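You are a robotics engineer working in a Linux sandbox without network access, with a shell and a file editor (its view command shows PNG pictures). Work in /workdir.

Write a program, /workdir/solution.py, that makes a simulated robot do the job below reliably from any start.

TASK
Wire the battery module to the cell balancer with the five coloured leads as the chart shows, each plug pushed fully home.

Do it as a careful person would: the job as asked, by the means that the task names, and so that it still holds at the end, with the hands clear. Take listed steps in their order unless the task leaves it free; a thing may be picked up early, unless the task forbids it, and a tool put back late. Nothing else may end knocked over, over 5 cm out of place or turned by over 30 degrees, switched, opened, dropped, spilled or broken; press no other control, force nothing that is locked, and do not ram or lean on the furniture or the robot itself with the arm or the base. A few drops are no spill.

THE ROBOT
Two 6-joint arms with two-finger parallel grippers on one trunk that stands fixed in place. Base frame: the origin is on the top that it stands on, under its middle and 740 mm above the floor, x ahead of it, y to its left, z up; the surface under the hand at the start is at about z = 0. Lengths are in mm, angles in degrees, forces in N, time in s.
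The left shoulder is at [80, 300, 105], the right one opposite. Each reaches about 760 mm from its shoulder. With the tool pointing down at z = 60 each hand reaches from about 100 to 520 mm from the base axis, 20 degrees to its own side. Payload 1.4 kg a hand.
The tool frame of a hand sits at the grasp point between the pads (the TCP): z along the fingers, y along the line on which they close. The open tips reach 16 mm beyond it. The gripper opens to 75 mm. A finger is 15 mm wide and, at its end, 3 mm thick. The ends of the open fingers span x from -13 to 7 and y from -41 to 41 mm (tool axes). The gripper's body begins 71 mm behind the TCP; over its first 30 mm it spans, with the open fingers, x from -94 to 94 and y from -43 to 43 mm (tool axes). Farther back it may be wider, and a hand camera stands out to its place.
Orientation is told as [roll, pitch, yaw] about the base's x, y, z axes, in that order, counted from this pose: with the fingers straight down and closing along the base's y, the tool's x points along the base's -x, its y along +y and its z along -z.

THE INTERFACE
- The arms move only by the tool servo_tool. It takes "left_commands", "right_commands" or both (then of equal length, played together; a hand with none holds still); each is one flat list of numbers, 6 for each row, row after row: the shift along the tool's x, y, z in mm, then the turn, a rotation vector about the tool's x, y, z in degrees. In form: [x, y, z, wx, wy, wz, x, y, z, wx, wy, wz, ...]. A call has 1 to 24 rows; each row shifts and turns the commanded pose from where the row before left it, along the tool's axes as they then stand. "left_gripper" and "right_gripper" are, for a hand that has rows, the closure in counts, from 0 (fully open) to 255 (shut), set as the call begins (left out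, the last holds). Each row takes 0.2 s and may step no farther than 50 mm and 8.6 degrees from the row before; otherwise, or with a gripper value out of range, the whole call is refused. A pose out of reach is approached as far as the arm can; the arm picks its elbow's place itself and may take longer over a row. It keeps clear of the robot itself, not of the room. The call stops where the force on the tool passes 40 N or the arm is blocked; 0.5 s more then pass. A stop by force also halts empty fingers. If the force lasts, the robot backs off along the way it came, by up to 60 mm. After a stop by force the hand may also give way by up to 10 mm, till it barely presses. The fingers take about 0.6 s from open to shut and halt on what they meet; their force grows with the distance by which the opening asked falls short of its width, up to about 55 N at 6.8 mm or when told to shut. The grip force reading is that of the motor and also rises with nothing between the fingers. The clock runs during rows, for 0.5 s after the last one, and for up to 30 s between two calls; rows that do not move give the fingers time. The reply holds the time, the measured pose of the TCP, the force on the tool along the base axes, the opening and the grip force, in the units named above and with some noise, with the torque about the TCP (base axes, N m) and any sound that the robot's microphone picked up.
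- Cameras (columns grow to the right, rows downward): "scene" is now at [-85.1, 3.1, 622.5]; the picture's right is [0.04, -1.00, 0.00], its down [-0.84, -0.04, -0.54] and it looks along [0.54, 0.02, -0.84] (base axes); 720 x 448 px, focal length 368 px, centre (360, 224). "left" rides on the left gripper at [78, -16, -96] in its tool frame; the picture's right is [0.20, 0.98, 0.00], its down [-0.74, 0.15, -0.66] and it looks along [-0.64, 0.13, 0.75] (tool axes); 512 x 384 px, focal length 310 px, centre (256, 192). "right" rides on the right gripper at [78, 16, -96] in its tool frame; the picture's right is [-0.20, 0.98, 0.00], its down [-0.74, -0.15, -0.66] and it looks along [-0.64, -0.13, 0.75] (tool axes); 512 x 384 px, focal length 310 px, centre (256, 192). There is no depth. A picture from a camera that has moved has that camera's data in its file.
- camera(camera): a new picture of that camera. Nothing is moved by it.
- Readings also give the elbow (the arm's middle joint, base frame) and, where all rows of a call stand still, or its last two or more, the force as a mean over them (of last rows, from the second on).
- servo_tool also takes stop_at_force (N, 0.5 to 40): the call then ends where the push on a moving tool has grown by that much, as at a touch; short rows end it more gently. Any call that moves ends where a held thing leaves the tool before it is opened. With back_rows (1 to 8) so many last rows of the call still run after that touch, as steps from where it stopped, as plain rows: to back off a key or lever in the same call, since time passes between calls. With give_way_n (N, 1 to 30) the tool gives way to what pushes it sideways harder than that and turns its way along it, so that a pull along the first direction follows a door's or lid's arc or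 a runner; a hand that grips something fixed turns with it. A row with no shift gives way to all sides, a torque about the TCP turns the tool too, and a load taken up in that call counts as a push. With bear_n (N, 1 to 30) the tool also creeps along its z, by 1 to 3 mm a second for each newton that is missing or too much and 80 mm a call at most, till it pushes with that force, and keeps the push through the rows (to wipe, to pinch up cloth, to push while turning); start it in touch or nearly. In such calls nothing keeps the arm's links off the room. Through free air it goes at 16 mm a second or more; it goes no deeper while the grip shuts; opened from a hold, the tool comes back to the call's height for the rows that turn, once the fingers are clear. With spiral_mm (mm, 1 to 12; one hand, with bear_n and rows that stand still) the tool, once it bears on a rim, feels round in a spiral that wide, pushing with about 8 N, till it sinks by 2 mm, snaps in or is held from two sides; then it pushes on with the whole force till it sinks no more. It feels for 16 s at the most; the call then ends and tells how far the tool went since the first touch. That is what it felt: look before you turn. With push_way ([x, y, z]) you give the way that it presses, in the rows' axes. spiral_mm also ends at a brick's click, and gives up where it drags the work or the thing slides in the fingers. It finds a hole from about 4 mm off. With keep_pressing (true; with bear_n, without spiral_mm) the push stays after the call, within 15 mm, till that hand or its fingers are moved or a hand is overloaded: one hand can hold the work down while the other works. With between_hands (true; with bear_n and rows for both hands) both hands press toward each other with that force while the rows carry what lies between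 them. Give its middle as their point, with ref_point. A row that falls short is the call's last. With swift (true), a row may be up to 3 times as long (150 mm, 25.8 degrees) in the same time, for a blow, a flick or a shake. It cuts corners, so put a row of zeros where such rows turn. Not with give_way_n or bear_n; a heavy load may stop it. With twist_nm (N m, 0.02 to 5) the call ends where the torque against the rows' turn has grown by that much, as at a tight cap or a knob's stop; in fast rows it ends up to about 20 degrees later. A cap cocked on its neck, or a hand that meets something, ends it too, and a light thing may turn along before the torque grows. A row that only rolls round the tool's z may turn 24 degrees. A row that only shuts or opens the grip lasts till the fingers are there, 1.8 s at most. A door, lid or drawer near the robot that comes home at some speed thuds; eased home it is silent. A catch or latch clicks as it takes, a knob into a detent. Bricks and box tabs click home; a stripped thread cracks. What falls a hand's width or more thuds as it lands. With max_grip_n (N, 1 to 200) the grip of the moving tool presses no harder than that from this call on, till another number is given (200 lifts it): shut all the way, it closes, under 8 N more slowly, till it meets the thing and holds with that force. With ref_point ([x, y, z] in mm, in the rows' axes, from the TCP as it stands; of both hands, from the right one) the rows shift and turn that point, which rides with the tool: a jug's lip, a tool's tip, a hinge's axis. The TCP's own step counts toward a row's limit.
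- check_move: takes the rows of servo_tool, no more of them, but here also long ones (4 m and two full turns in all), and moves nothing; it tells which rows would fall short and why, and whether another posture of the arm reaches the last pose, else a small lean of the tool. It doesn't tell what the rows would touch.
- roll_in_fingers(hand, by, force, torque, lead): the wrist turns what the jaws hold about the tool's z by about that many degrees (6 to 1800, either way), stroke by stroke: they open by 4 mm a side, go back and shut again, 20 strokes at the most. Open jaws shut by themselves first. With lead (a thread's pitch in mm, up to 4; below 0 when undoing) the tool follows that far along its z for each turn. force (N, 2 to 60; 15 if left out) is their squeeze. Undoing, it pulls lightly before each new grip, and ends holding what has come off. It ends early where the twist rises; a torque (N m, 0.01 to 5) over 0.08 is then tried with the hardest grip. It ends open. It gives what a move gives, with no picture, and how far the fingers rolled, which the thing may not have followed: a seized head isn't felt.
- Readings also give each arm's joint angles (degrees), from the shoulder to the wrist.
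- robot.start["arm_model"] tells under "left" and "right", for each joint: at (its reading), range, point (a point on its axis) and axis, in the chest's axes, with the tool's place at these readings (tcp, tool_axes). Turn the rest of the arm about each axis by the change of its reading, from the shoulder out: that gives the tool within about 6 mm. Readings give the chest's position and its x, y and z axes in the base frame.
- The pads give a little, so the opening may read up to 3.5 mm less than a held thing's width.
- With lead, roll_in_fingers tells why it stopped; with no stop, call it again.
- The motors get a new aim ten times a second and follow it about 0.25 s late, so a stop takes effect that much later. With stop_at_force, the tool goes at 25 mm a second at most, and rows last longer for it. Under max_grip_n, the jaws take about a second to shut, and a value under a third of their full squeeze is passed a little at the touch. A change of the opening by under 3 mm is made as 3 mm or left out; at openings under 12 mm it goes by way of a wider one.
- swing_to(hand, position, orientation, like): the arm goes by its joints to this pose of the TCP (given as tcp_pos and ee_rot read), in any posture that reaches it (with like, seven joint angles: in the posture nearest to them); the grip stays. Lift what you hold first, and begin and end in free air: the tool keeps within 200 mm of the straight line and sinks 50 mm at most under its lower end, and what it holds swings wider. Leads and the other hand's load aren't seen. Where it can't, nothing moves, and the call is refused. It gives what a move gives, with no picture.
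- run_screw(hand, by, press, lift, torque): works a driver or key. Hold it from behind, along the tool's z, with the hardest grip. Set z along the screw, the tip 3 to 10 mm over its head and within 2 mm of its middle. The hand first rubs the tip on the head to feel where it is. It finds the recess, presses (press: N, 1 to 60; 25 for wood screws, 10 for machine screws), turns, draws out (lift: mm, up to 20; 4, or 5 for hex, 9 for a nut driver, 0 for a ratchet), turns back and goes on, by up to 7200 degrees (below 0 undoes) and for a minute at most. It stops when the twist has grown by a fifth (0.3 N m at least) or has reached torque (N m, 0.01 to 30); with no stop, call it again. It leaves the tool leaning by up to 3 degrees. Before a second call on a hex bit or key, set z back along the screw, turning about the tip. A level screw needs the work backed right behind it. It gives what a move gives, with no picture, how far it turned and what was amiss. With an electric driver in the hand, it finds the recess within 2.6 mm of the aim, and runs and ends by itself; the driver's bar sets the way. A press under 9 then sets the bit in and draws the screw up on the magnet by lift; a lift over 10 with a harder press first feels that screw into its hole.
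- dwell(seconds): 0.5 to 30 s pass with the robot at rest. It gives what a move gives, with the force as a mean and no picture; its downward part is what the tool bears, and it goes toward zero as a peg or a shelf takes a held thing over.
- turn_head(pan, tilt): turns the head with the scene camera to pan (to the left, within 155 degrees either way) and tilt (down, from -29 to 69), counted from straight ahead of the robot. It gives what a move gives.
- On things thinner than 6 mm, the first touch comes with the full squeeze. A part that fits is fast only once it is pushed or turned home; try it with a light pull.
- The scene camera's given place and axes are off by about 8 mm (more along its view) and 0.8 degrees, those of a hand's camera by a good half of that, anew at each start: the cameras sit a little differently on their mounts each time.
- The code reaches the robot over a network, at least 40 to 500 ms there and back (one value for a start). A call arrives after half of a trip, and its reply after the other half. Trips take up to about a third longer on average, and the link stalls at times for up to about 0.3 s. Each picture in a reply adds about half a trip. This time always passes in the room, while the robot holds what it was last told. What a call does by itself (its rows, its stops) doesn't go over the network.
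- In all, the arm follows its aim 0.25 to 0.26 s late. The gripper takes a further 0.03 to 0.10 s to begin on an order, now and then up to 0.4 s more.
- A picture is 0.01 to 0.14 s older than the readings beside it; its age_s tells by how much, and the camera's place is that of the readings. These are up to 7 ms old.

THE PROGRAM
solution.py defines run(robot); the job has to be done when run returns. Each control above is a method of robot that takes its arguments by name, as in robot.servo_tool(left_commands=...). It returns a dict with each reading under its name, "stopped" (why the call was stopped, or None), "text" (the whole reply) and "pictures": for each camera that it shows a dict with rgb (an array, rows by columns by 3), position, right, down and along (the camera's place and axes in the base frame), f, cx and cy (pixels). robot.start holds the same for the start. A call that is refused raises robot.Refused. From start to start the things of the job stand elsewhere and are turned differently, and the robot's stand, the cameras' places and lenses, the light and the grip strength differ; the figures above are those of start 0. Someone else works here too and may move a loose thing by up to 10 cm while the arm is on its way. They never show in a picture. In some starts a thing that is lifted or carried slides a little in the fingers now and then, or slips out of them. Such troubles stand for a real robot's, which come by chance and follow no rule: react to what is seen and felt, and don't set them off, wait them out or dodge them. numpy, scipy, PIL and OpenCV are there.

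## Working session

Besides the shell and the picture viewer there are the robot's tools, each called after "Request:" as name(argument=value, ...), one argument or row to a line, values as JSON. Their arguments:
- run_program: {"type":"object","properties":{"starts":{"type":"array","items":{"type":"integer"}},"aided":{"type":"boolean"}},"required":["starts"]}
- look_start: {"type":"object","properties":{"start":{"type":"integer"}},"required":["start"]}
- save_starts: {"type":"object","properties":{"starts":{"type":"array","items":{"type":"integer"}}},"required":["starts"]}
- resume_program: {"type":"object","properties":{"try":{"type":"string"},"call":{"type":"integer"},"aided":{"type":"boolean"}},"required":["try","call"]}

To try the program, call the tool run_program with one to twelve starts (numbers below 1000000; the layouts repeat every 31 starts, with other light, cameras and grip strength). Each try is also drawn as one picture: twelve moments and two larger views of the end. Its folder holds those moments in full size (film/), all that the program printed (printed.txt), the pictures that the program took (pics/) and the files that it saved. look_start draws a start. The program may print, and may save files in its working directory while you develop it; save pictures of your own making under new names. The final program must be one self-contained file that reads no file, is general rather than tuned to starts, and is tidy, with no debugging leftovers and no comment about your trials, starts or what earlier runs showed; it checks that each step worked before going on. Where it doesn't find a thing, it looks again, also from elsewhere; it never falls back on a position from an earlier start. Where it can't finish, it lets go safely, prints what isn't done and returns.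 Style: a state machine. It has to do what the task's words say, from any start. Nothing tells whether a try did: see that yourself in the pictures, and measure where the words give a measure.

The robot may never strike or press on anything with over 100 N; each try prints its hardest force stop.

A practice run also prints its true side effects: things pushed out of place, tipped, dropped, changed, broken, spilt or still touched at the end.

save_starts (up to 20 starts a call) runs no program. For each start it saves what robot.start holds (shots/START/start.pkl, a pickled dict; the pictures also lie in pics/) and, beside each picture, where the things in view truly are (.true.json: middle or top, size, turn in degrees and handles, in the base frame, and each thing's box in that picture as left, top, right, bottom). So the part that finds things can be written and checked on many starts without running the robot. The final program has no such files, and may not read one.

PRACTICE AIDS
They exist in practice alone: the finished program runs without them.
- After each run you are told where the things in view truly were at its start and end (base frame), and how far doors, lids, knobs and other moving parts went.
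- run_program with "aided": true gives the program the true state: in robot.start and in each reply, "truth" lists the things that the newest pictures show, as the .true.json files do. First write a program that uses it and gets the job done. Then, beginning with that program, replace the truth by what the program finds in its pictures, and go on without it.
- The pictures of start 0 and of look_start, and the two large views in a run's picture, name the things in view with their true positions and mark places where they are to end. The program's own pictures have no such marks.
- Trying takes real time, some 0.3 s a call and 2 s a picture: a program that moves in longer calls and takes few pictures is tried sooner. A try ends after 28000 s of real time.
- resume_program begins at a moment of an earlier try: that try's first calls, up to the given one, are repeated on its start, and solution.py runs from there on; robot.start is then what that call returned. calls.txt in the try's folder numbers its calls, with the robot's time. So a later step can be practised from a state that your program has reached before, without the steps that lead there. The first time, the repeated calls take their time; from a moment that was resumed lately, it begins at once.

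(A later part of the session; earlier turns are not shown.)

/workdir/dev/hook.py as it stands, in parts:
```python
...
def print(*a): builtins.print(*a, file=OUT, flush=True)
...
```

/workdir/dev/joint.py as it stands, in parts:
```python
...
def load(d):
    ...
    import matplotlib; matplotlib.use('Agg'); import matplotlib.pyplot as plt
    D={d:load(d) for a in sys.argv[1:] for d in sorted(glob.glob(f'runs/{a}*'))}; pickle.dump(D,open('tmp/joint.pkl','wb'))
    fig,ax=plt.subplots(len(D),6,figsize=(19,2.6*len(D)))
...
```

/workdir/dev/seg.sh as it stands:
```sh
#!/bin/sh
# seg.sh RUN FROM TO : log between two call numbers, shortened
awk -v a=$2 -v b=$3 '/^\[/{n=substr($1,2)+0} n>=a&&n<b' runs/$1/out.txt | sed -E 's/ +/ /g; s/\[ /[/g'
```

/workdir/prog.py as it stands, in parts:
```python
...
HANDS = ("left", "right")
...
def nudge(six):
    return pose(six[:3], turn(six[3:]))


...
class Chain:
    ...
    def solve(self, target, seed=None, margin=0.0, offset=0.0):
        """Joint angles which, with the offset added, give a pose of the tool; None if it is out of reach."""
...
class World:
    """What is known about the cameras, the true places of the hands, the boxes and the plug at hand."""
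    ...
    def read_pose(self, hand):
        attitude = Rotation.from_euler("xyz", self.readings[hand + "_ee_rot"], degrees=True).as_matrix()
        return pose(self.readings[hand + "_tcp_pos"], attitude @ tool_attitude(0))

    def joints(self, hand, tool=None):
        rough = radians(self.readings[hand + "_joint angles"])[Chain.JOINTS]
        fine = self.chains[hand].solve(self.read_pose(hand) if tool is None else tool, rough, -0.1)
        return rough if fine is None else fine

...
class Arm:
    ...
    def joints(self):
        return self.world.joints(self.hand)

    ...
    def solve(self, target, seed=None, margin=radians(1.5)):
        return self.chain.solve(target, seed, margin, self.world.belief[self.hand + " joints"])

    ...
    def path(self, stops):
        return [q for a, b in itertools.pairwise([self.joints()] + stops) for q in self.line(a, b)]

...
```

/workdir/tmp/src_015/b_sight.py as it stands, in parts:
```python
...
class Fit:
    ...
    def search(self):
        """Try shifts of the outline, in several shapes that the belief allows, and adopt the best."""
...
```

```bash
cd /workdir && sh dev/seg.sh 015_start0 0 100 | cut -c1-190 | grep -v "plugs "
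```

```text
[0] t=0.0 clear_view
 move n=20 at [191.4 488.3 169.4] err [-0.5 -0.1 -0.6] 
 fit[2] fingers n=138 hits=0.88 ok d=[1.5 -6.7 -4.3] [-0.2 0. 0.3]
 move n=20 at [193.5 -488.5 172. ] err [1.6 -0.1 2. ] 
 fit[4] fingers n=138 hits=1.00 ok d=[0.3 4.6 2.8] [0.4 0.7 -0.2]
[4] t=10.3 study_bench
 fit[6] balancer n=205 hits=0.94 ok d=[3.4 -3.2 2.1] [0.2 -0.2 -0.7]
 fit[6] module n=205 hits=0.90 ok d=[2.9 3.6 2.2] [0.3 -0.2 -3. ]
[7] t=14.9 calibrate_hands
 move n=15 at [291.4 134.6 97.9] err [0.1 -0.5 -2.1] 
 fit[9] module n=183 hits=0.93 ok d=[-3.8 -9.8 6.5] [-3.2 -1.2 2.2]
 move n=15 at [191.9 489.2 168.5] err [-0.1 0.8 -1.5] 
 move n=16 at [261.5 -83.8 98.4] err [0.8 0.1 -1.6] 
 fit[12] module n=77 hits=0.56 ok d=[0.4 15.4 22.8] [4.1 0.3 -1.6]
 fit[12] balancer n=172 hits=0.90 ok d=[-1.5 -2. -0.2] [0.2 -0.8 0.2]
 move n=16 at [192.4 -487.6 169.9] err [0.4 0.8 -0.1] 
 (392 128 0 h-3) (366 -86 0 h-0) [-0.1 0.6 -0.1 1.4 0.3 -3.1] [-1. 1.2 -0.3 1.7 1. -2.9] [6.2 -0.6 5.1] [-5.1 1.5 -1.3]
[13] t=35.0 survey
 fit[14] balancer n=205 hits=0.90 ok d=[1.2 -1.1 1.9] [0.1 -0.1 -0.1]
 fit[14] module n=205 hits=0.91 ok d=[-0.2 0. 1. ] [0.2 -0.1 0. ]
 == TASK Plugg red cover 0.0 (312 56 6 h0) left module lean 15 cost 5
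[14] t=35.0 approach
 move n=18 at [266.1 55.7 76.4] err [0.3 -0.3 1.1] 
 fit[16] module n=129 hits=0.95 ok d=[-0.4 -1.2 0.2] [-0.1 -0.4 -0.1]
 fit[16] balancer n=98 hits=0.96 ok d=[1. 0.5 -0.3] [0. -0.3 -0. ]
 fit[16] plug n=46 hits=0.89 ok d=[-2.4 -0.4 -0.6] [0. 1.9 0. ]
 lying err [1.8 0.5 -0.6] -0.0
 err [1.8 0.5 -0.6] -0.0 w 23.1 [-2.2 -0.4 -0.1] [1.9 0.1]
[16] t=42.3 grasp
 move n=9 at [287.1 58.9 38.6] err [0.2 1.3 -2.1] 
 fit[18] plug n=50 hits=0.94 ok d=[1.1 0.6 0.8] [-0.1 -0.3 0.4]
 lying err [1.7 0.5 -0.5] 0.2
 creep err [-0.1 0.1 1.2] 
 creep err [-0.1 -0.7 0.3] 
 creep err [0.5 -0.8 4.8] 
 tip [-57.1 -5.1 -34.5] true [-58.3 -5.2 -34. ] p-0 h2 w 10.2 [0. 0. 0.] [0. 0.]
[22] t=52.5 carry
 move n=5 at [273.4 58.2 82.4] err [-2.2 0.4 -2.7] 
 move n=4 at [326.1 60.6 87.7] err [1.2 0.3 2.6] 
 fit[25] plug n=26 hits=0.92 ok d=[-0.3 0.2 -0.2] [0. 1.9 -0.1]
 fit[25] module n=201 hits=0.87 ok d=[-0.6 0.8 0. ] [0.2 -0.1 -0. ]
 looked tip [-18.4 -0.1 37.1] true [-21.5 -1.2 38. ] p-0 h-0
 tip [-18.4 -0.1 37.1] true [-21.5 -1.2 38. ] p-0 h-0 w 10.2 [-0.2 0. 0.3] [1.8 -0. ]
[25] t=56.2 enter
 move n=6 at [328.9 58.6 49.9] err [0.4 -1.7 0.1] tip [-15.5 -1.5 0.5] true [-17.6 -1. 2. ] p-2 h-0
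 fit[27] plug n=26 hits=0.77 ok d=[-0.1 0. 0. ] [0. -0.2 -0.1]
 fit[27] module n=170 hits=0.85 ok d=[0.2 -0.4 -0.4] [-0. 0. 0.]
 looked tip [-15.8 -1.2 0.9] true [-17.6 -1. 2. ] p-2 h-0
 creep err [-0.3 1.2 0.5] tip [-9.4 1.2 0.8] true [-11.7 1.3 2. ] p-2 h-0
 fit[29] plug n=26 hits=0.88 ok d=[0. 0. 0.1] [0. -0.3 -0.1]
 fit[29] module n=170 hits=0.84 ok d=[0.2 -0.1 0.2] [-0. -0.1 0.1]
 looked tip [-9.6 1.2 0.8] true [-11.7 1.3 2. ] p-2 h-0
 creep err [-0.1 0.4 0.1] tip [-4.1 0.4 0.4] true [-5.6 0.6 1.5] p-1 h-0
 creep err [-1. 0.1 -1.2] tip [7. 0. -0.9] true [4.4 0.2 0.5] p-1 h-0
 push (4, 0, 0) tip [7.8 0.8 -0.4] true [5.4 0.2 0.5] p-1 h-0 F [-10.0, 3.2, 1.4] bend [-4.2 1.5]
 push (10, 0, 0) tip [9.5 1.9 -0. ] true [5.4 0.2 0.5] p-1 h-0 F [-19.8, 7.4, 0.5] bend [-9.3 4.2]
 push (15, 0, 0) tip [10.3 2.7 0.9] true [5.4 0.2 0.5] p-1 h-0 F [-26.4, 12.4, -1.2] bend [-13.5 6.2]
 feel (0, 0.3) True tip [10.3 2.7 0.9] true [5.4 0.2 0.5] p-1 h-0
[34] t=67.3 push_home
 !! stop stopped in row 2 (left hand): the force on the tool passed its limit at 40 N (the readings are from after the 
 push (20, 0, 0) tip [0.3 7.8 -6.3] true [-2. 7.4 -4.5] p-1 h-1 F [-2.5, -0.4, 1.1] bend [0. 0.]
 tip [0.3 7.8 -6.3] true [-2. 7.4 -4.5] p-1 h-1 w 10.2 [-0.3 0.1 0.3] [1.4 -0.1]
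[35] t=68.7 let_go
The red plug hasn't snapped into the module yet.
 move n=5 at [327.9 61.6 113.4] err [7. -2.6 1.6] 
 move n=18 at [189.7 487.5 166.7] err [-2.2 -0.9 -3.3] 
[40] t=79.5 survey
 fit[41] balancer n=205 hits=0.91 ok d=[0.7 -0.3 0.6] [0. 0. -0.]
 fit[41] module n=178 hits=0.93 ok d=[0.1 0.1 0.4] [0. -0. 0.1]
 == TASK Press red cover 0.0 (387 60 40 h-3) right module lean 0 cost 0
[41] t=79.5 regrip
 move n=22 at [340.1 58.9 83.6] err [2.6 -3.6 -1.9] 
 fit[44] module n=131 hits=0.96 ok d=[1.5 -2.4 -1.7] [-0.1 -0.2 -0.2]
 fit[44] balancer n=114 hits=0.82 ok d=[1.4 0.3 -0.7] [0.2 -0. 0.2]
 fit[44] plug n=50 hits=0.08 REJ d=[-0. 0. 0.] [0. 0. 0.]
 lying err [24.4 -7. 34. ] -4.0
 fit[44] plug n=50 hits=0.08 REJ d=[0. 0. -0.] [0. 0. 0.]
 lying err [17.4 -6.5 34. ] -4.0
 fit[44] plug n=50 hits=0.10 REJ d=[0. -0. -0.] [0. 0. 0.]
 lying err [10.5 -6. 34. ] -4.0
regrip: the plug can't be made out in its socket
[44] t=86.7 recover
[46] t=89.4 withdraw
 move n=2 at [338.9 57.3 93.1] err [0.3 0.5 -1.9] 
 move n=22 at [194.9 -488.6 169.1] err [3. -0.2 -0.9] 
[50] t=99.0 survey
 fit[51] balancer n=205 hits=0.90 ok d=[0.6 -0.4 0.4] [-0. 0. 0.]
 fit[51] module n=179 hits=0.91 ok d=[-0.1 0.2 0.6] [0. -0. -0.]
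 == TASK Press red cover 0.0 (385 56 40 h-3) left module lean 15 cost 10
[51] t=99.0 regrip
 move n=19 at [336.3 47. 88.3] err [1.5 0.1 4.5] 
 fit[53] module n=180 hits=0.85 ok d=[-0.8 -1.1 -0. ] [0.1 -0. -0.4]
 fit[53] balancer n=52 hits=0.81 ok d=[-0.6 -0.3 0.4] [-0.1 -0.1 -0.2]
 fit[53] plug n=51 hits=0.00 REJ d=[0. 0. 0.] [0. 0. 0.]
 lying err [24.4 -7. 34. ] -4.0
 fit[53] plug n=51 hits=0.00 REJ d=[-0. 0. -0.] [0. 0. 0.]
 lying err [17.4 -6.5 34. ] -4.0
 fit[53] plug n=51 hits=0.04 REJ d=[-0. 0. 0.] [0. 0. 0.]
 lying err [10.5 -6. 34. ] -4.0
regrip: the plug can't be made out in its socket
[53] t=104.5 recover
[55] t=107.1 withdraw
 move n=2 at [338.8 50. 92.9] err [0.2 1.1 -2.1] 
 move n=18 at [191.3 487.7 169.5] err [-0.6 -0.7 -0.5] 
[58] t=115.1 survey
 fit[59] balancer n=205 hits=0.91 ok d=[0.4 -0.4 0.3] [-0. 0. 0.]
 fit[59] module n=205 hits=0.93 ok d=[0. 0.1 0.4] [0. -0. -0.]
 == TASK Plugg black cover 0.0 (284 152 6 h-7) left module lean 42 cost 12
[59] t=115.1 approach
 move n=17 at [238.6 160.1 74. ] err [0.5 1.9 -1.3] 
 fit[61] module n=96 hits=0.98 ok d=[-0. 1.6 -0.4] [0.1 0.1 0.2]
 fit[61] plug n=46 hits=0.93 ok d=[8.7 -2. 0.4] [0. -1.2 -5.3]
 lying err [2.7 1.3 0.4] -0.2
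 err [2.7 1.3 0.4] -0.2 w 23.4 [8.5 -0.4 0.1] [-1.2 -5.3]
[61] t=121.9 grasp
 move n=9 at [259.9 156.2 41.6] err [0.5 -0.4 0.9] 
 fit[63] plug n=50 hits=0.96 ok d=[1.3 0.8 1.3] [-0.2 1.1 0.3]
 lying err [2.4 1.3 0.3] -0.3
 creep err [-0.8 0. 0.2] 
 creep err [0.6 0.1 0.1] 
 creep err [0.8 -0.4 5.7] 
 tip [-84.7 -46.8 -33.4] true [-87.5 -47. -33.5] p-1 h-3 w 10.6 [0. 0. 0.] [0. 0.]
[67] t=131.9 carry
 move n=5 at [249.8 156.1 84.1] err [-1.1 0.3 -0.7] 
 move n=10 at [328.7 189. 82.1] err [-1. 0.1 -0.6] 
 fit[70] plug n=26 hits=0.96 ok d=[0.4 0.1 0. ] [0. 0.1 -0. ]
 fit[70] module n=143 hits=0.96 ok d=[-0.6 -0.6 -0.8] [0.3 0. -0.3]
 looked tip [-20.5 1. 34.7] true [-25.7 0.3 34.5] p1 h1
 tip [-20.5 1. 34.7] true [-25.7 0.3 34.5] p1 h1 w 10.6 [0.3 0. 0. ] [0.1 -0. ]
[70] t=136.8 enter
 move n=6 at [334.4 187.7 48. ] err [0.8 -1.2 0.1] tip [-15.1 -1.3 0.5] true [-19.7 -0.9 1. ] p-0 h-0
 fit[72] plug n=26 hits=0.88 ok d=[0.3 0.1 -0. ] [0. -0.1 0.1]
 fit[72] module n=83 hits=0.89 ok d=[0.9 -0.8 -0.3] [-0. 0.1 -0.1]
 looked tip [-15.8 -0.5 0.8] true [-19.7 -0.9 1. ] p-0 h-0
 creep err [1.8 -0.8 0.8] tip [-7.2 -0.7 1.1] true [-11.6 -1. 1. ] p-0 h1
 fit[74] plug n=26 hits=0.81 ok d=[0.3 0.1 -0.1] [0. -0. 0.]
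 fit[74] module n=86 hits=0.91 ok d=[0.3 0.2 -0.2] [-0. 0. -0.]
 looked tip [-7.2 -0.9 1.3] true [-11.6 -1. 1. ] p-0 h1
 creep err [-0. 0.3 0.7] tip [-4. 0.3 1. ] true [-8.7 0.1 1. ] p-0 h1
 creep err [-1.4 0.4 -0.4] tip [6.6 0.3 -0.1] true [2.3 -0.8 -0.5] p1 h-0
 push (4, 0, 0) tip [9.7 0.5 0.4] true [5.3 -0.6 -0.5] p1 h-0 F [-5.8, 5.6, -0.3] bend [-4.6 0.4]
 push (10, 0, 0) tip [16.1 0.5 1. ] true [11.3 0.2 0. ] p-0 h1 F [-10.4, 2.5, -0.5] bend [-8. 1.4]
 push (15, 0, 0) tip [18.1 0.9 1.3] true [12.3 0.2 0. ] p-0 h1 F [-16.8, 5.3, -2.0] bend [-12.1 1.9]
 feel (0, 0.3) True tip [18.1 0.9 1.3] true [12.3 0.2 0. ] p-0 h1
[79] t=147.9 push_home
 push (20, 0, 0) tip [21.8 0.8 1.7] true [15.3 -0.1 -0.5] p1 h-0 F [-26.3, 10.3, 0.3] bend [-16.7 2. ]
 push (24, 0, 0) tip [22.3 0.8 2.2] true [15.3 -0.1 -0.5] p1 h-0 F [-29.5, 11.7, -1.3] bend [-19.9 2.5]
 heard snap
 push (27, 0, 0) tip [23.1 1. 2.8] true [16.4 -1. -0.5] p1 h-0 F [-32.5, 9.7, -1.0] bend [-22.1 3. ]
 tip [23.1 1. 2.8] true [16.4 -1. -0.5] p1 h-0 w 10.6 [0.8 0.1 -0. ] [0. 0.1]
[82] t=151.2 let_go
 move n=5 at [342.2 179.5 108.3] err [-0.2 1.2 -2.2] 
 move n=17 at [190.8 489.2 169.3] err [-1.1 0.8 -0.7] 
[87] t=162.1 survey
 fit[88] balancer n=205 hits=0.90 ok d=[0.4 -0.3 0.2] [-0. 0. 0.]
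 fit[88] module n=177 hits=0.94 ok d=[0.7 0.1 -0. ] [0. -0. 0.1]
 == TASK Plugg red cover 0.0 (314 -16 6 h0) left balancer lean 0 cost 9
[88] t=162.1 approach
 move n=20 at [269.3 -17.5 77.6] err [1.5 -1.5 2.3] 
 fit[91] module n=148 hits=0.95 ok d=[-0.8 -0.5 -0.6] [-0.1 0.1 0.1]
 fit[91] balancer n=156 hits=0.96 ok d=[-2.2 -1.1 1.2] [-0.2 0. -0.3]
 fit[91] plug n=46 hits=0.91 ok d=[-2.9 -0.8 -0.6] [0. 1.7 -3.2]
 lying err [0.4 -0. -0.6] 0.3
 err [0.4 -0. -0.6] 0.3 w 23.8 [-2.8 0.1 -0.1] [1.7 -3.2]
[91] t=170.3 grasp
 move n=8 at [290.9 -16. 40.8] err [0.6 -0.6 0.1] 
 fit[93] plug n=51 hits=0.94 ok d=[0.3 -0.6 0.6] [-0.1 -0. 0.1]
 lying err [0.3 -0. -0.5] 0.4
 creep err [0. 0.3 -0.5] 
 creep err [-0.8 0.3 0.6] 
 creep err [0. 0.3 4.8] 
 tip [-28.6 136.4 -33.9] true [-30. 135.6 -33.5] p-1 h-3 w 10.2 [0. 0. 0.] [0. 0.]
[97] t=180.2 carry
 move n=5 at [279.7 -15.1 81.8] err [-0.5 0.9 -3. ] 
 move n=7 at [299.8 -153.6 89. ] err [0.2 1.5 3.6] 
 fit[100] plug n=26 hits=1.00 ok d=[0.1 0. -0. ] [0. 1.2 -0.1]
 fit[100] balancer n=195 hits=0.85 ok d=[-1.1 1.6 1.2] [0.1 -0. 0.1]
 looked tip [-18.7 -0.1 37.3] true [-21. 0. 37.5] p1 h0
 tip [-18.7 -0.1 37.3] true [-21. 0. 37.5] p1 h0 w 10.2 [0.2 0. 0.3] [1.2 -0.1]
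```

```bash
cd /workdir && cat > dev/pushes.py <<'EOF'
# pushes.py RUN... : per insertion, the true depth / force reading at each push
import sys,glob,re
for d in sorted(sum([glob.glob(f'runs/{a}*') for a in sys.argv[1:]],[])):
    print(d); line=''
    for l in open(d+'/out.txt'):
        l=re.sub(r'\[ +','[',l)
        if '== TASK' in l:
            if line: print(line)
            w=l.split(); line=f"{w[3][:3]} {w[10][0]}{w[11][0]}{w[13]:>3}" if w[2]!='Drawi' else 'draw'
        m=re.search(r'push \((\d+), (-?\d+), (-?\d+)\) tip \[(\S+) .*?(?:true \[(\S+) .*)?F \[(\S+), (\S+), (\S+)\]',l)
        if m:
            f,_,_,b,t,x,y,z=m.groups(); line+=f" |{f}: {float(b):.0f}/{float(t or 'nan'):.0f} {-float(x):.0f},{float(y):.0f}"
        if 'heard snap' in l: line+=' *'
        if '!! stop' in l: line+=' STOP'
        if 'feel' in l and 'False' in l: line+=' MISS'
    print(line)
EOF
python3 dev/pushes.py 015; grep -n "feel (0, 0.3) False" -B22 runs/015_start3/out.txt | sed -E 's/ +/ /g; s/\[ /[/g' | cut -c1-170
```

```text
runs/015_start0
red lm 15 |4: 8/5 10,3 |10: 10/5 20,7 |15: 10/5 26,12 STOP |20: 0/-2 2,-0
red rm  0
red lm 15
bla lm 42 |4: 10/5 6,6 |10: 16/11 10,2 |15: 18/12 17,5 |20: 22/15 26,10 |24: 22/15 30,12 * |27: 23/16 32,10
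red lb  0 |4: 10/6 6,5 |10: 18/13 11,7 |15: 21/13 15,6 * |20: 27/18 21,5
whi rm  0 |4: 12/7 4,-1 |10: 22/15 11,-7 * |15: 26/18 15,-2
bla lb  0 |4: 11/7 6,4 |10: 19/14 12,2 |15: 20/14 16,4 * |20: 26/18 22,4
whi lb  0 |4: 10/6 5,5 |10: 18/12 10,4 |15: 20/13 16,3 |20: 23/14 23,6 |24: 25/15 25,2 * |27: 29/18 27,5
red rm  0 |4: 10/6 6,-4 |10: 17/12 12,-5 |15: 20/14 15,-1 * |20: 26/18 21,-1
blu rb-15 |4: 9/7 7,-3 |10: 16/12 11,-4 |15: 18/13 16,-4 * |20: 24/18 21,-4
blu rm  0 |4: 10/7 8,-5 |10: 18/13 9,-1 |15: 20/13 16,-2 |20: 23/15 23,-5 * |24: 28/19 26,-6
yel lm 30 |4: 8/7 7,4 |10: 15/12 12,-0 |15: 16/13 17,3 |20: 18/14 25,6 * |24: 23/18 27,6
yel lb  0 |4: 12/-46 5,3 |10: 18/-41 11,4 * |15: 24/-37 15,5
runs/015_start3
red lm  0 |4: 4/-0 11,4 |10: 6/-0 18,6 MISS |4: 11/9 7,4 |10: 16/12 14,4 |15: 20/16 18,5 * |20: 24/18 27,6
whi rb-30 |4: 7/7 8,0 |10: 14/13 13,-1 |15: 16/14 19,-2 * |20: 21/18 20,4
red rb-42 |4: 8/7 8,-2 |10: 15/13 12,-2 |15: 16/14 19,-2 * |20: 22/18 28,-8
bla rm  0 |4: 1/-0 10,-7 MISS |4: 10/9 4,2 |10: 16/13 12,-1 |15: 18/14 17,-2 * |20: 24/18 25,-7
bla lb  0 |4: 10/6 6,3 |10: 18/13 12,4 |15: 21/14 17,4 * |20: 27/18 24,7
whi rm  0 |4: 9/11 4,1 |10: 13/13 14,-6 * |15: 19/18 17,-3
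blu rb-42 |4: 8/7 6,-0 |10: 14/13 12,-5 |15: 16/14 16,-4 * |20: 20/18 26,-6
blu rm  0 |4: 10/-48 7,-4 |10: 17/-42 10,-4 * |15: 22/-37 12,2
yel lm 30 |4: 8/6 8,5 |10: 15/12 14,5 |15: 16/13 20,7 * |20: 22/18 23,3
yel lb  0 |4: 13/12 7,8 |10: 18/15 10,3 * |15: 23/18 16,2
42- tip [-43.8 2.4 -34.5] true [-46. 1.5 -34. ] p-0 h1 w 10.1 [0. 0. 0.] [0. 0.]
43-[22] t=52.1 carry
44- move n=5 at [331.9 6.7 79.8] err [0.8 0.8 -5.2] 
45- move n=3 at [367. 4.7 88.3] err [-0. -0.5 2.8] 
46- fit[25] plug n=26 hits=0.81 ok d=[-0.2 0.2 -0.4] [0. 2.3 0. ]
47- fit[25] module n=199 hits=0.90 ok d=[1.4 3.6 -0.2] [0.3 0. 0.3]
48- looked tip [-22. -3.6 37.3] true [-25. -4. 37.5] p1 h-2
49- tip [-22. -3.6 37.3] true [-25. -4. 37.5] p1 h-2 w 10.1 [-0.2 0. 0.3] [2.3 0. ]
50-[25] t=55.5 enter
51- move n=6 at [369.4 4.2 49.9] err [-0.6 -0.8 -0.2] tip [-16.6 -1. 0.1] true [-19. -1.5 0.5] p-1 h-1
52- fit[27] plug n=27 hits=0.89 ok d=[-0.1 0.1 -0. ] [0. -0. -0.1]
53- fit[27] module n=167 hits=0.89 ok d=[-0.1 -0.3 -0.3] [0.1 0. -0. ]
54- looked tip [-16.6 -0.7 0.4] true [-19. -1.5 0.5] p-1 h-1
55- creep err [0.2 -1.1 1.4] tip [-8.8 -1.1 1.7] true [-12. -2.5 2.5] p-1 h-1
56- fit[29] plug n=27 hits=0.93 ok d=[0. -0. 0.1] [0. -0.2 -0.1]
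57- fit[29] module n=163 hits=0.87 ok d=[0. 0. -0.1] [0. -0. 0.]
58- looked tip [-8.8 -1.2 2. ] true [-12. -2.5 2.5] p-1 h-1
59- creep err [0.4 1.5 -0.6] tip [-3.6 1.5 -0.3] true [-6. 1. 0.5] p-1 h0
60- creep err [-5.5 -2.9 -2.2] tip [2.5 -3. -1.9] true [-0. -5. -2.] p-0 h-2
61- push (4, 0, 0) tip [3.6 -1.9 -1.7] true [-0. -4. -2.] p-0 h-2 F [-10.7, 3.8, 1.2] bend [-4.4 2.5]
62- push (10, 0, 0) tip [5.6 -0.3 -2.2] true [-0. -4. -2.] p-2 h-2 F [-17.8, 6.1, 1.4] bend [-9.7 5.6]
63- move n=2 at [376.4 5.5 40.7] err [-0.6 1.5 -3.7] tip [-9.7 0.4 -9.8] true [-11. 1.5 -8.6] p-3 h-1
64: feel (0, 0.3) False tip [-11.6 0.4 -9.9] true [-11. 1.5 -8.6] p-3 h-1
--
215- creep err [0.9 -0.2 6.2] 
216- tip [-86.9 -8.3 -32.7] true [-86.7 -7.2 -34. ] p-0 h-13 w 10.1 [0. 0. 0.] [0. 0.]
217-[115] t=199.3 carry
218- move n=5 at [295.5 145.3 83.8] err [1.7 -1.6 -1. ] 
219- move n=4 at [373.3 143.4 79.1] err [1.8 -1. -6.3] 
220- fit[118] plug n=26 hits=0.92 ok d=[0. -0. 0.3] [-0. 1.7 0.1]
221- fit[118] module n=176 hits=0.88 ok d=[1.3 -2.5 -1.2] [0. 0.1 -0.4]
222- looked tip [-20.2 1.3 29.2] true [-19. 1. 27.5] p1 h0
223- tip [-20.2 1.3 29.2] true [-19. 1. 27.5] p1 h0 w 10.1 [0.1 -0. 0.7] [1.6 0.1]
224-[118] t=203.1 enter
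225- move n=6 at [373.7 147.3 56.1] err [-1.3 3.1 6.4] tip [-17.2 3.1 6.9] true [-16. 3. 6.5] p-1 h0
226- fit[120] plug n=27 hits=0.93 ok d=[0.1 -0. 0. ] [-0. -0.2 -0. ]
227- fit[120] module n=147 hits=0.94 ok d=[-0.2 0.5 -0.4] [0. 0.1 0.1]
228- looked tip [-16.9 2.6 7.4] true [-16. 3. 6.5] p-1 h0
229- creep err [2.3 1.3 4.6] tip [-6.7 1.2 4.9] true [-6. 1. 3.5] p-1 h0
230- fit[122] plug n=26 hits=0.73 ok d=[-0. -0. 0.8] [-0. -1.2 -0. ]
231- fit[122] module n=150 hits=0.95 ok d=[-0.1 -0.3 -0.6] [-0. 0. -0.]
232- looked tip [-6.7 1.4 6.3] true [-6. 1. 3.5] p-1 h0
233- creep err [-0.6 -0.3 -1. ] tip [-4.6 -0.3 -0.7] true [-4. -0.5 -3. ] p-0 h1
234- creep err [-8.2 -3.4 -7. ] tip [-0.3 -3.2 -6.7] true [-0. -3. -8.5] p1 h2
235- push (4, 0, 0) tip [0.9 -3.4 -6.4] true [-0. -3.5 -9. ] p2 h1 F [-10.2, -6.7, 0.2] bend [-5.4 2.5]
236- move n=2 at [379.2 132.2 19.1] err [-3.1 -4.1 -13.2] tip [-12.4 -12.3 -31.1] true [-9. -15. -33.5] p1 h0
237: feel (0, 0.3) False tip [-12.3 -12.3 -31.1] true [-9. -15. -33.5] p1 h0
```

```bash
cd /workdir && cat > dev/jl.py <<'EOF'
# jl.py RUN FROM TO : commanded joint steps (integrated from the rows) against the joints' readings
import sys,pickle,glob; sys.path.insert(0,'.')
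from prog import *
np.set_printoptions(suppress=True,precision=2,linewidth=220,formatter={'float':'{:6.2f}'.format})
d=glob.glob(f'runs/{sys.argv[1]}*')[0]; L=pickle.load(open(d+'/log.pkl','rb')); R={r['call']:r for r in pickle.load(open(d+'/rec.pkl','rb'))}
class Rb: start=L[0][2]
Rb.start=dict(Rb.start,pictures={c:dict(p) for c,p in Rb.start['pictures'].items()}); w=World(Rb); cmd={h:w.read_pose(h) for h in HANDS}; last={}
for i,(n,k,r) in enumerate(L):
    if n!='servo_tool': continue
    w.readings=r
    for h in HANDS:
        if h+'_commands' not in k: continue
        for row in np.reshape(k[h+'_commands'],(-1,6)): cmd[h]=cmd[h]@nudge(np.r_[row[:3],radians(row[3:])])
        if r['stopped']: cmd[h]=w.read_pose(h)
        q=w.joints(h); c=w.chains[h].solve(cmd[h],q,-.2)
        if c is None: continue
        if int(sys.argv[2])<=i<=int(sys.argv[3]):
            print(i,h[0],'dcmd',np.degrees(c-last[h][0]),'dq',np.degrees(q-last[h][1]),'lead',np.degrees(c-q),R[i]['way'].astype(int) if i in R else '')
        last[h]=(c,q)
EOF
python3 dev/jl.py 015_start3 114 132; python3 dev/jl.py 015_start3 23 36
```

```text
114 r dcmd [  0.05   0.22   1.29  -1.53  -0.00  -0.00] dq [  0.17  -0.14   0.79  -0.84   0.69  -0.13] lead [  0.07   1.19   0.82  -1.22  -0.10   0.24] 
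115 r dcmd [  0.00   0.00  -0.00   0.00   0.00   0.00] dq [  0.03   0.13   0.04  -0.61   0.55   0.05] lead [  0.04   1.06   0.78  -0.60  -0.65   0.19] [ 1  1  1 -1  1  1]
116 r dcmd [  1.57   0.68 -18.81  19.27   1.39   1.94] dq [  1.22   0.82 -16.80  17.60   0.36   1.41] lead [  0.39   0.92  -1.22   1.07   0.38   0.72] 
117 r dcmd [ -9.95  -6.86  12.51 -26.17  -8.47 -29.35] dq [ -9.70  -5.15  11.10 -24.79  -8.01 -28.71] lead [  0.15  -0.80   0.19  -0.32  -0.08   0.08] 
119 r dcmd [ -0.05   0.16   8.42 -10.10   1.58  -0.30] dq [  0.39  -0.93   8.17  -9.02   1.92   0.25] lead [ -0.30   0.30   0.44  -1.40  -0.42  -0.46] [-1  1 -1 -1 -1 -1]
121 r dcmd [ -1.05   0.97  -0.41  -0.67  -0.79  -1.33] dq [ -1.21   0.23   0.32  -1.90  -0.88  -1.58] lead [ -0.14   1.04  -0.29  -0.17  -0.33  -0.21] [-1  1 -1 -1 -1 -1]
123 r dcmd [ -0.67   0.55  -0.23  -0.03  -1.26  -0.93] dq [ -0.53   0.71  -0.25   0.06  -0.92  -0.87] lead [ -0.28   0.89  -0.28  -0.26  -0.67  -0.27] [-1  1 -1 -1 -1 -1]
124 r dcmd [ -1.32   1.30  -2.41  -0.02  -0.86  -1.43] dq [ -0.89   1.13  -1.49   1.12  -1.33  -1.55] lead [ -0.70   1.05  -1.20  -1.41  -0.20  -0.16] [-1  1 -1 -1 -1 -1]
125 r dcmd [ -1.45   1.77  -4.20   0.60   2.76   0.57] dq [ -0.06   2.33  -4.83   4.25   0.19   0.26] lead [ -2.09   0.50  -0.57  -5.06   2.37   0.15] [-1  1 -1 -1 -1 -1]
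126 r dcmd [  2.06  -0.11   0.91   5.43  -2.54  -0.14] dq [  0.12  -0.25   0.91   0.01  -0.15  -0.05] lead [ -0.15   0.65  -0.57   0.37  -0.02   0.06] 
127 r dcmd [  0.12  -0.25   0.90   0.02  -0.16  -0.05] dq [  0.11  -0.12   1.59  -0.67  -0.03  -0.13] lead [ -0.14   0.52  -1.27   1.05  -0.15   0.14] 
128 r dcmd [  1.00  -4.61  10.77  -8.85   1.49   2.43] dq [  0.63  -3.06   9.39  -7.34   0.78   2.41] lead [  0.23  -1.03   0.11  -0.46   0.56   0.16] [ 1 -1  1 -1  1  1]
129 r dcmd [  0.66   1.67  -6.45   6.83  -0.47   0.73] dq [  1.21   0.13  -5.49   5.90   0.63   1.09] lead [ -0.33   0.51  -0.85   0.48  -0.53  -0.21] [-1  1 -1  1 -1 -1]
131 r dcmd [ -0.71   0.70  -2.64   0.00  -0.00  -0.65] dq [ -0.77   0.58  -2.72   0.51  -0.10  -0.56] lead [ -0.26   0.64  -0.77  -0.03  -0.43  -0.30] [-1  1 -1  1 -1 -1]
23 l dcmd [  1.86  -8.33  -9.82  18.26   1.51   1.96] dq [  1.45  -6.19  -8.50  16.65   0.62   1.95] lead [  0.40  -1.06  -0.29   0.36   0.58   0.22] 
24 l dcmd [ -5.78   3.45  -3.85  -4.61  -5.47  -8.04] dq [ -5.26   1.97  -3.93  -3.17  -4.80  -7.79] lead [ -0.13   0.42  -0.22  -1.07  -0.10  -0.03] 
26 l dcmd [ -0.02   2.62   6.87 -10.89   2.16  -0.79] dq [  0.09   2.53   7.21 -11.25   2.07  -0.84] lead [ -0.24   0.51  -0.56  -0.72  -0.01   0.01] [-1  1 -1 -1 -1 -1]
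28 l dcmd [ -0.90   0.96  -1.21  -0.00  -0.24  -0.67] dq [ -0.77   0.95  -1.41   0.07  -0.06  -0.28] lead [ -0.36   0.52  -0.37  -0.79  -0.18  -0.38] [-1  1 -1 -1 -1 -1]
30 l dcmd [ -0.76   0.69  -0.71  -0.00  -0.55  -0.80] dq [ -0.78   0.72  -0.49  -0.18  -0.18  -0.67] lead [ -0.35   0.49  -0.59  -0.61  -0.55  -0.51] [-1  1 -1 -1 -1 -1]
31 l dcmd [ -1.39   1.42  -2.09  -0.11  -1.15  -1.51] dq [ -0.93   1.19  -1.75   0.20  -1.92  -1.61] lead [ -0.81   0.72  -0.94  -0.92   0.22  -0.41] [-1  1 -1 -1 -1 -1]
32 l dcmd [ -1.07   0.13  -0.89  -3.24   2.11  -0.22] dq [ -0.17   0.09  -0.19   0.16   0.02  -0.29] lead [ -1.70   0.76  -1.64  -4.33   2.31  -0.34] [-1  1 -1 -1 -1 -1]
33 l dcmd [ -1.60   0.20  -1.35  -4.91   3.12  -0.33] dq [ -0.29   0.31  -0.43   0.33  -0.00  -0.68] lead [ -3.01   0.65  -2.56  -9.57   5.43   0.01] [-1  1 -1 -1 -1 -1]
34 l dcmd [  2.90  -0.70   2.51   9.68  -5.57  -0.28] dq [  0.37   0.06  -0.13   1.26  -0.38   0.05] lead [ -0.48  -0.11   0.07  -1.15   0.24  -0.32] 
35 l dcmd [  0.36   0.05  -0.12   1.25  -0.38   0.04] dq [  0.10   0.02   0.06  -0.06   0.02  -0.05] lead [ -0.22  -0.07  -0.11   0.17  -0.16  -0.22] 
36 l dcmd [  1.97  -2.08   3.94  -3.24   2.69   3.39] dq [  1.48  -0.90   2.85  -1.61   1.91   2.78] lead [  0.28  -1.26   0.97  -1.46   0.61   0.39] [ 1 -1  1 -1  1  1]
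```

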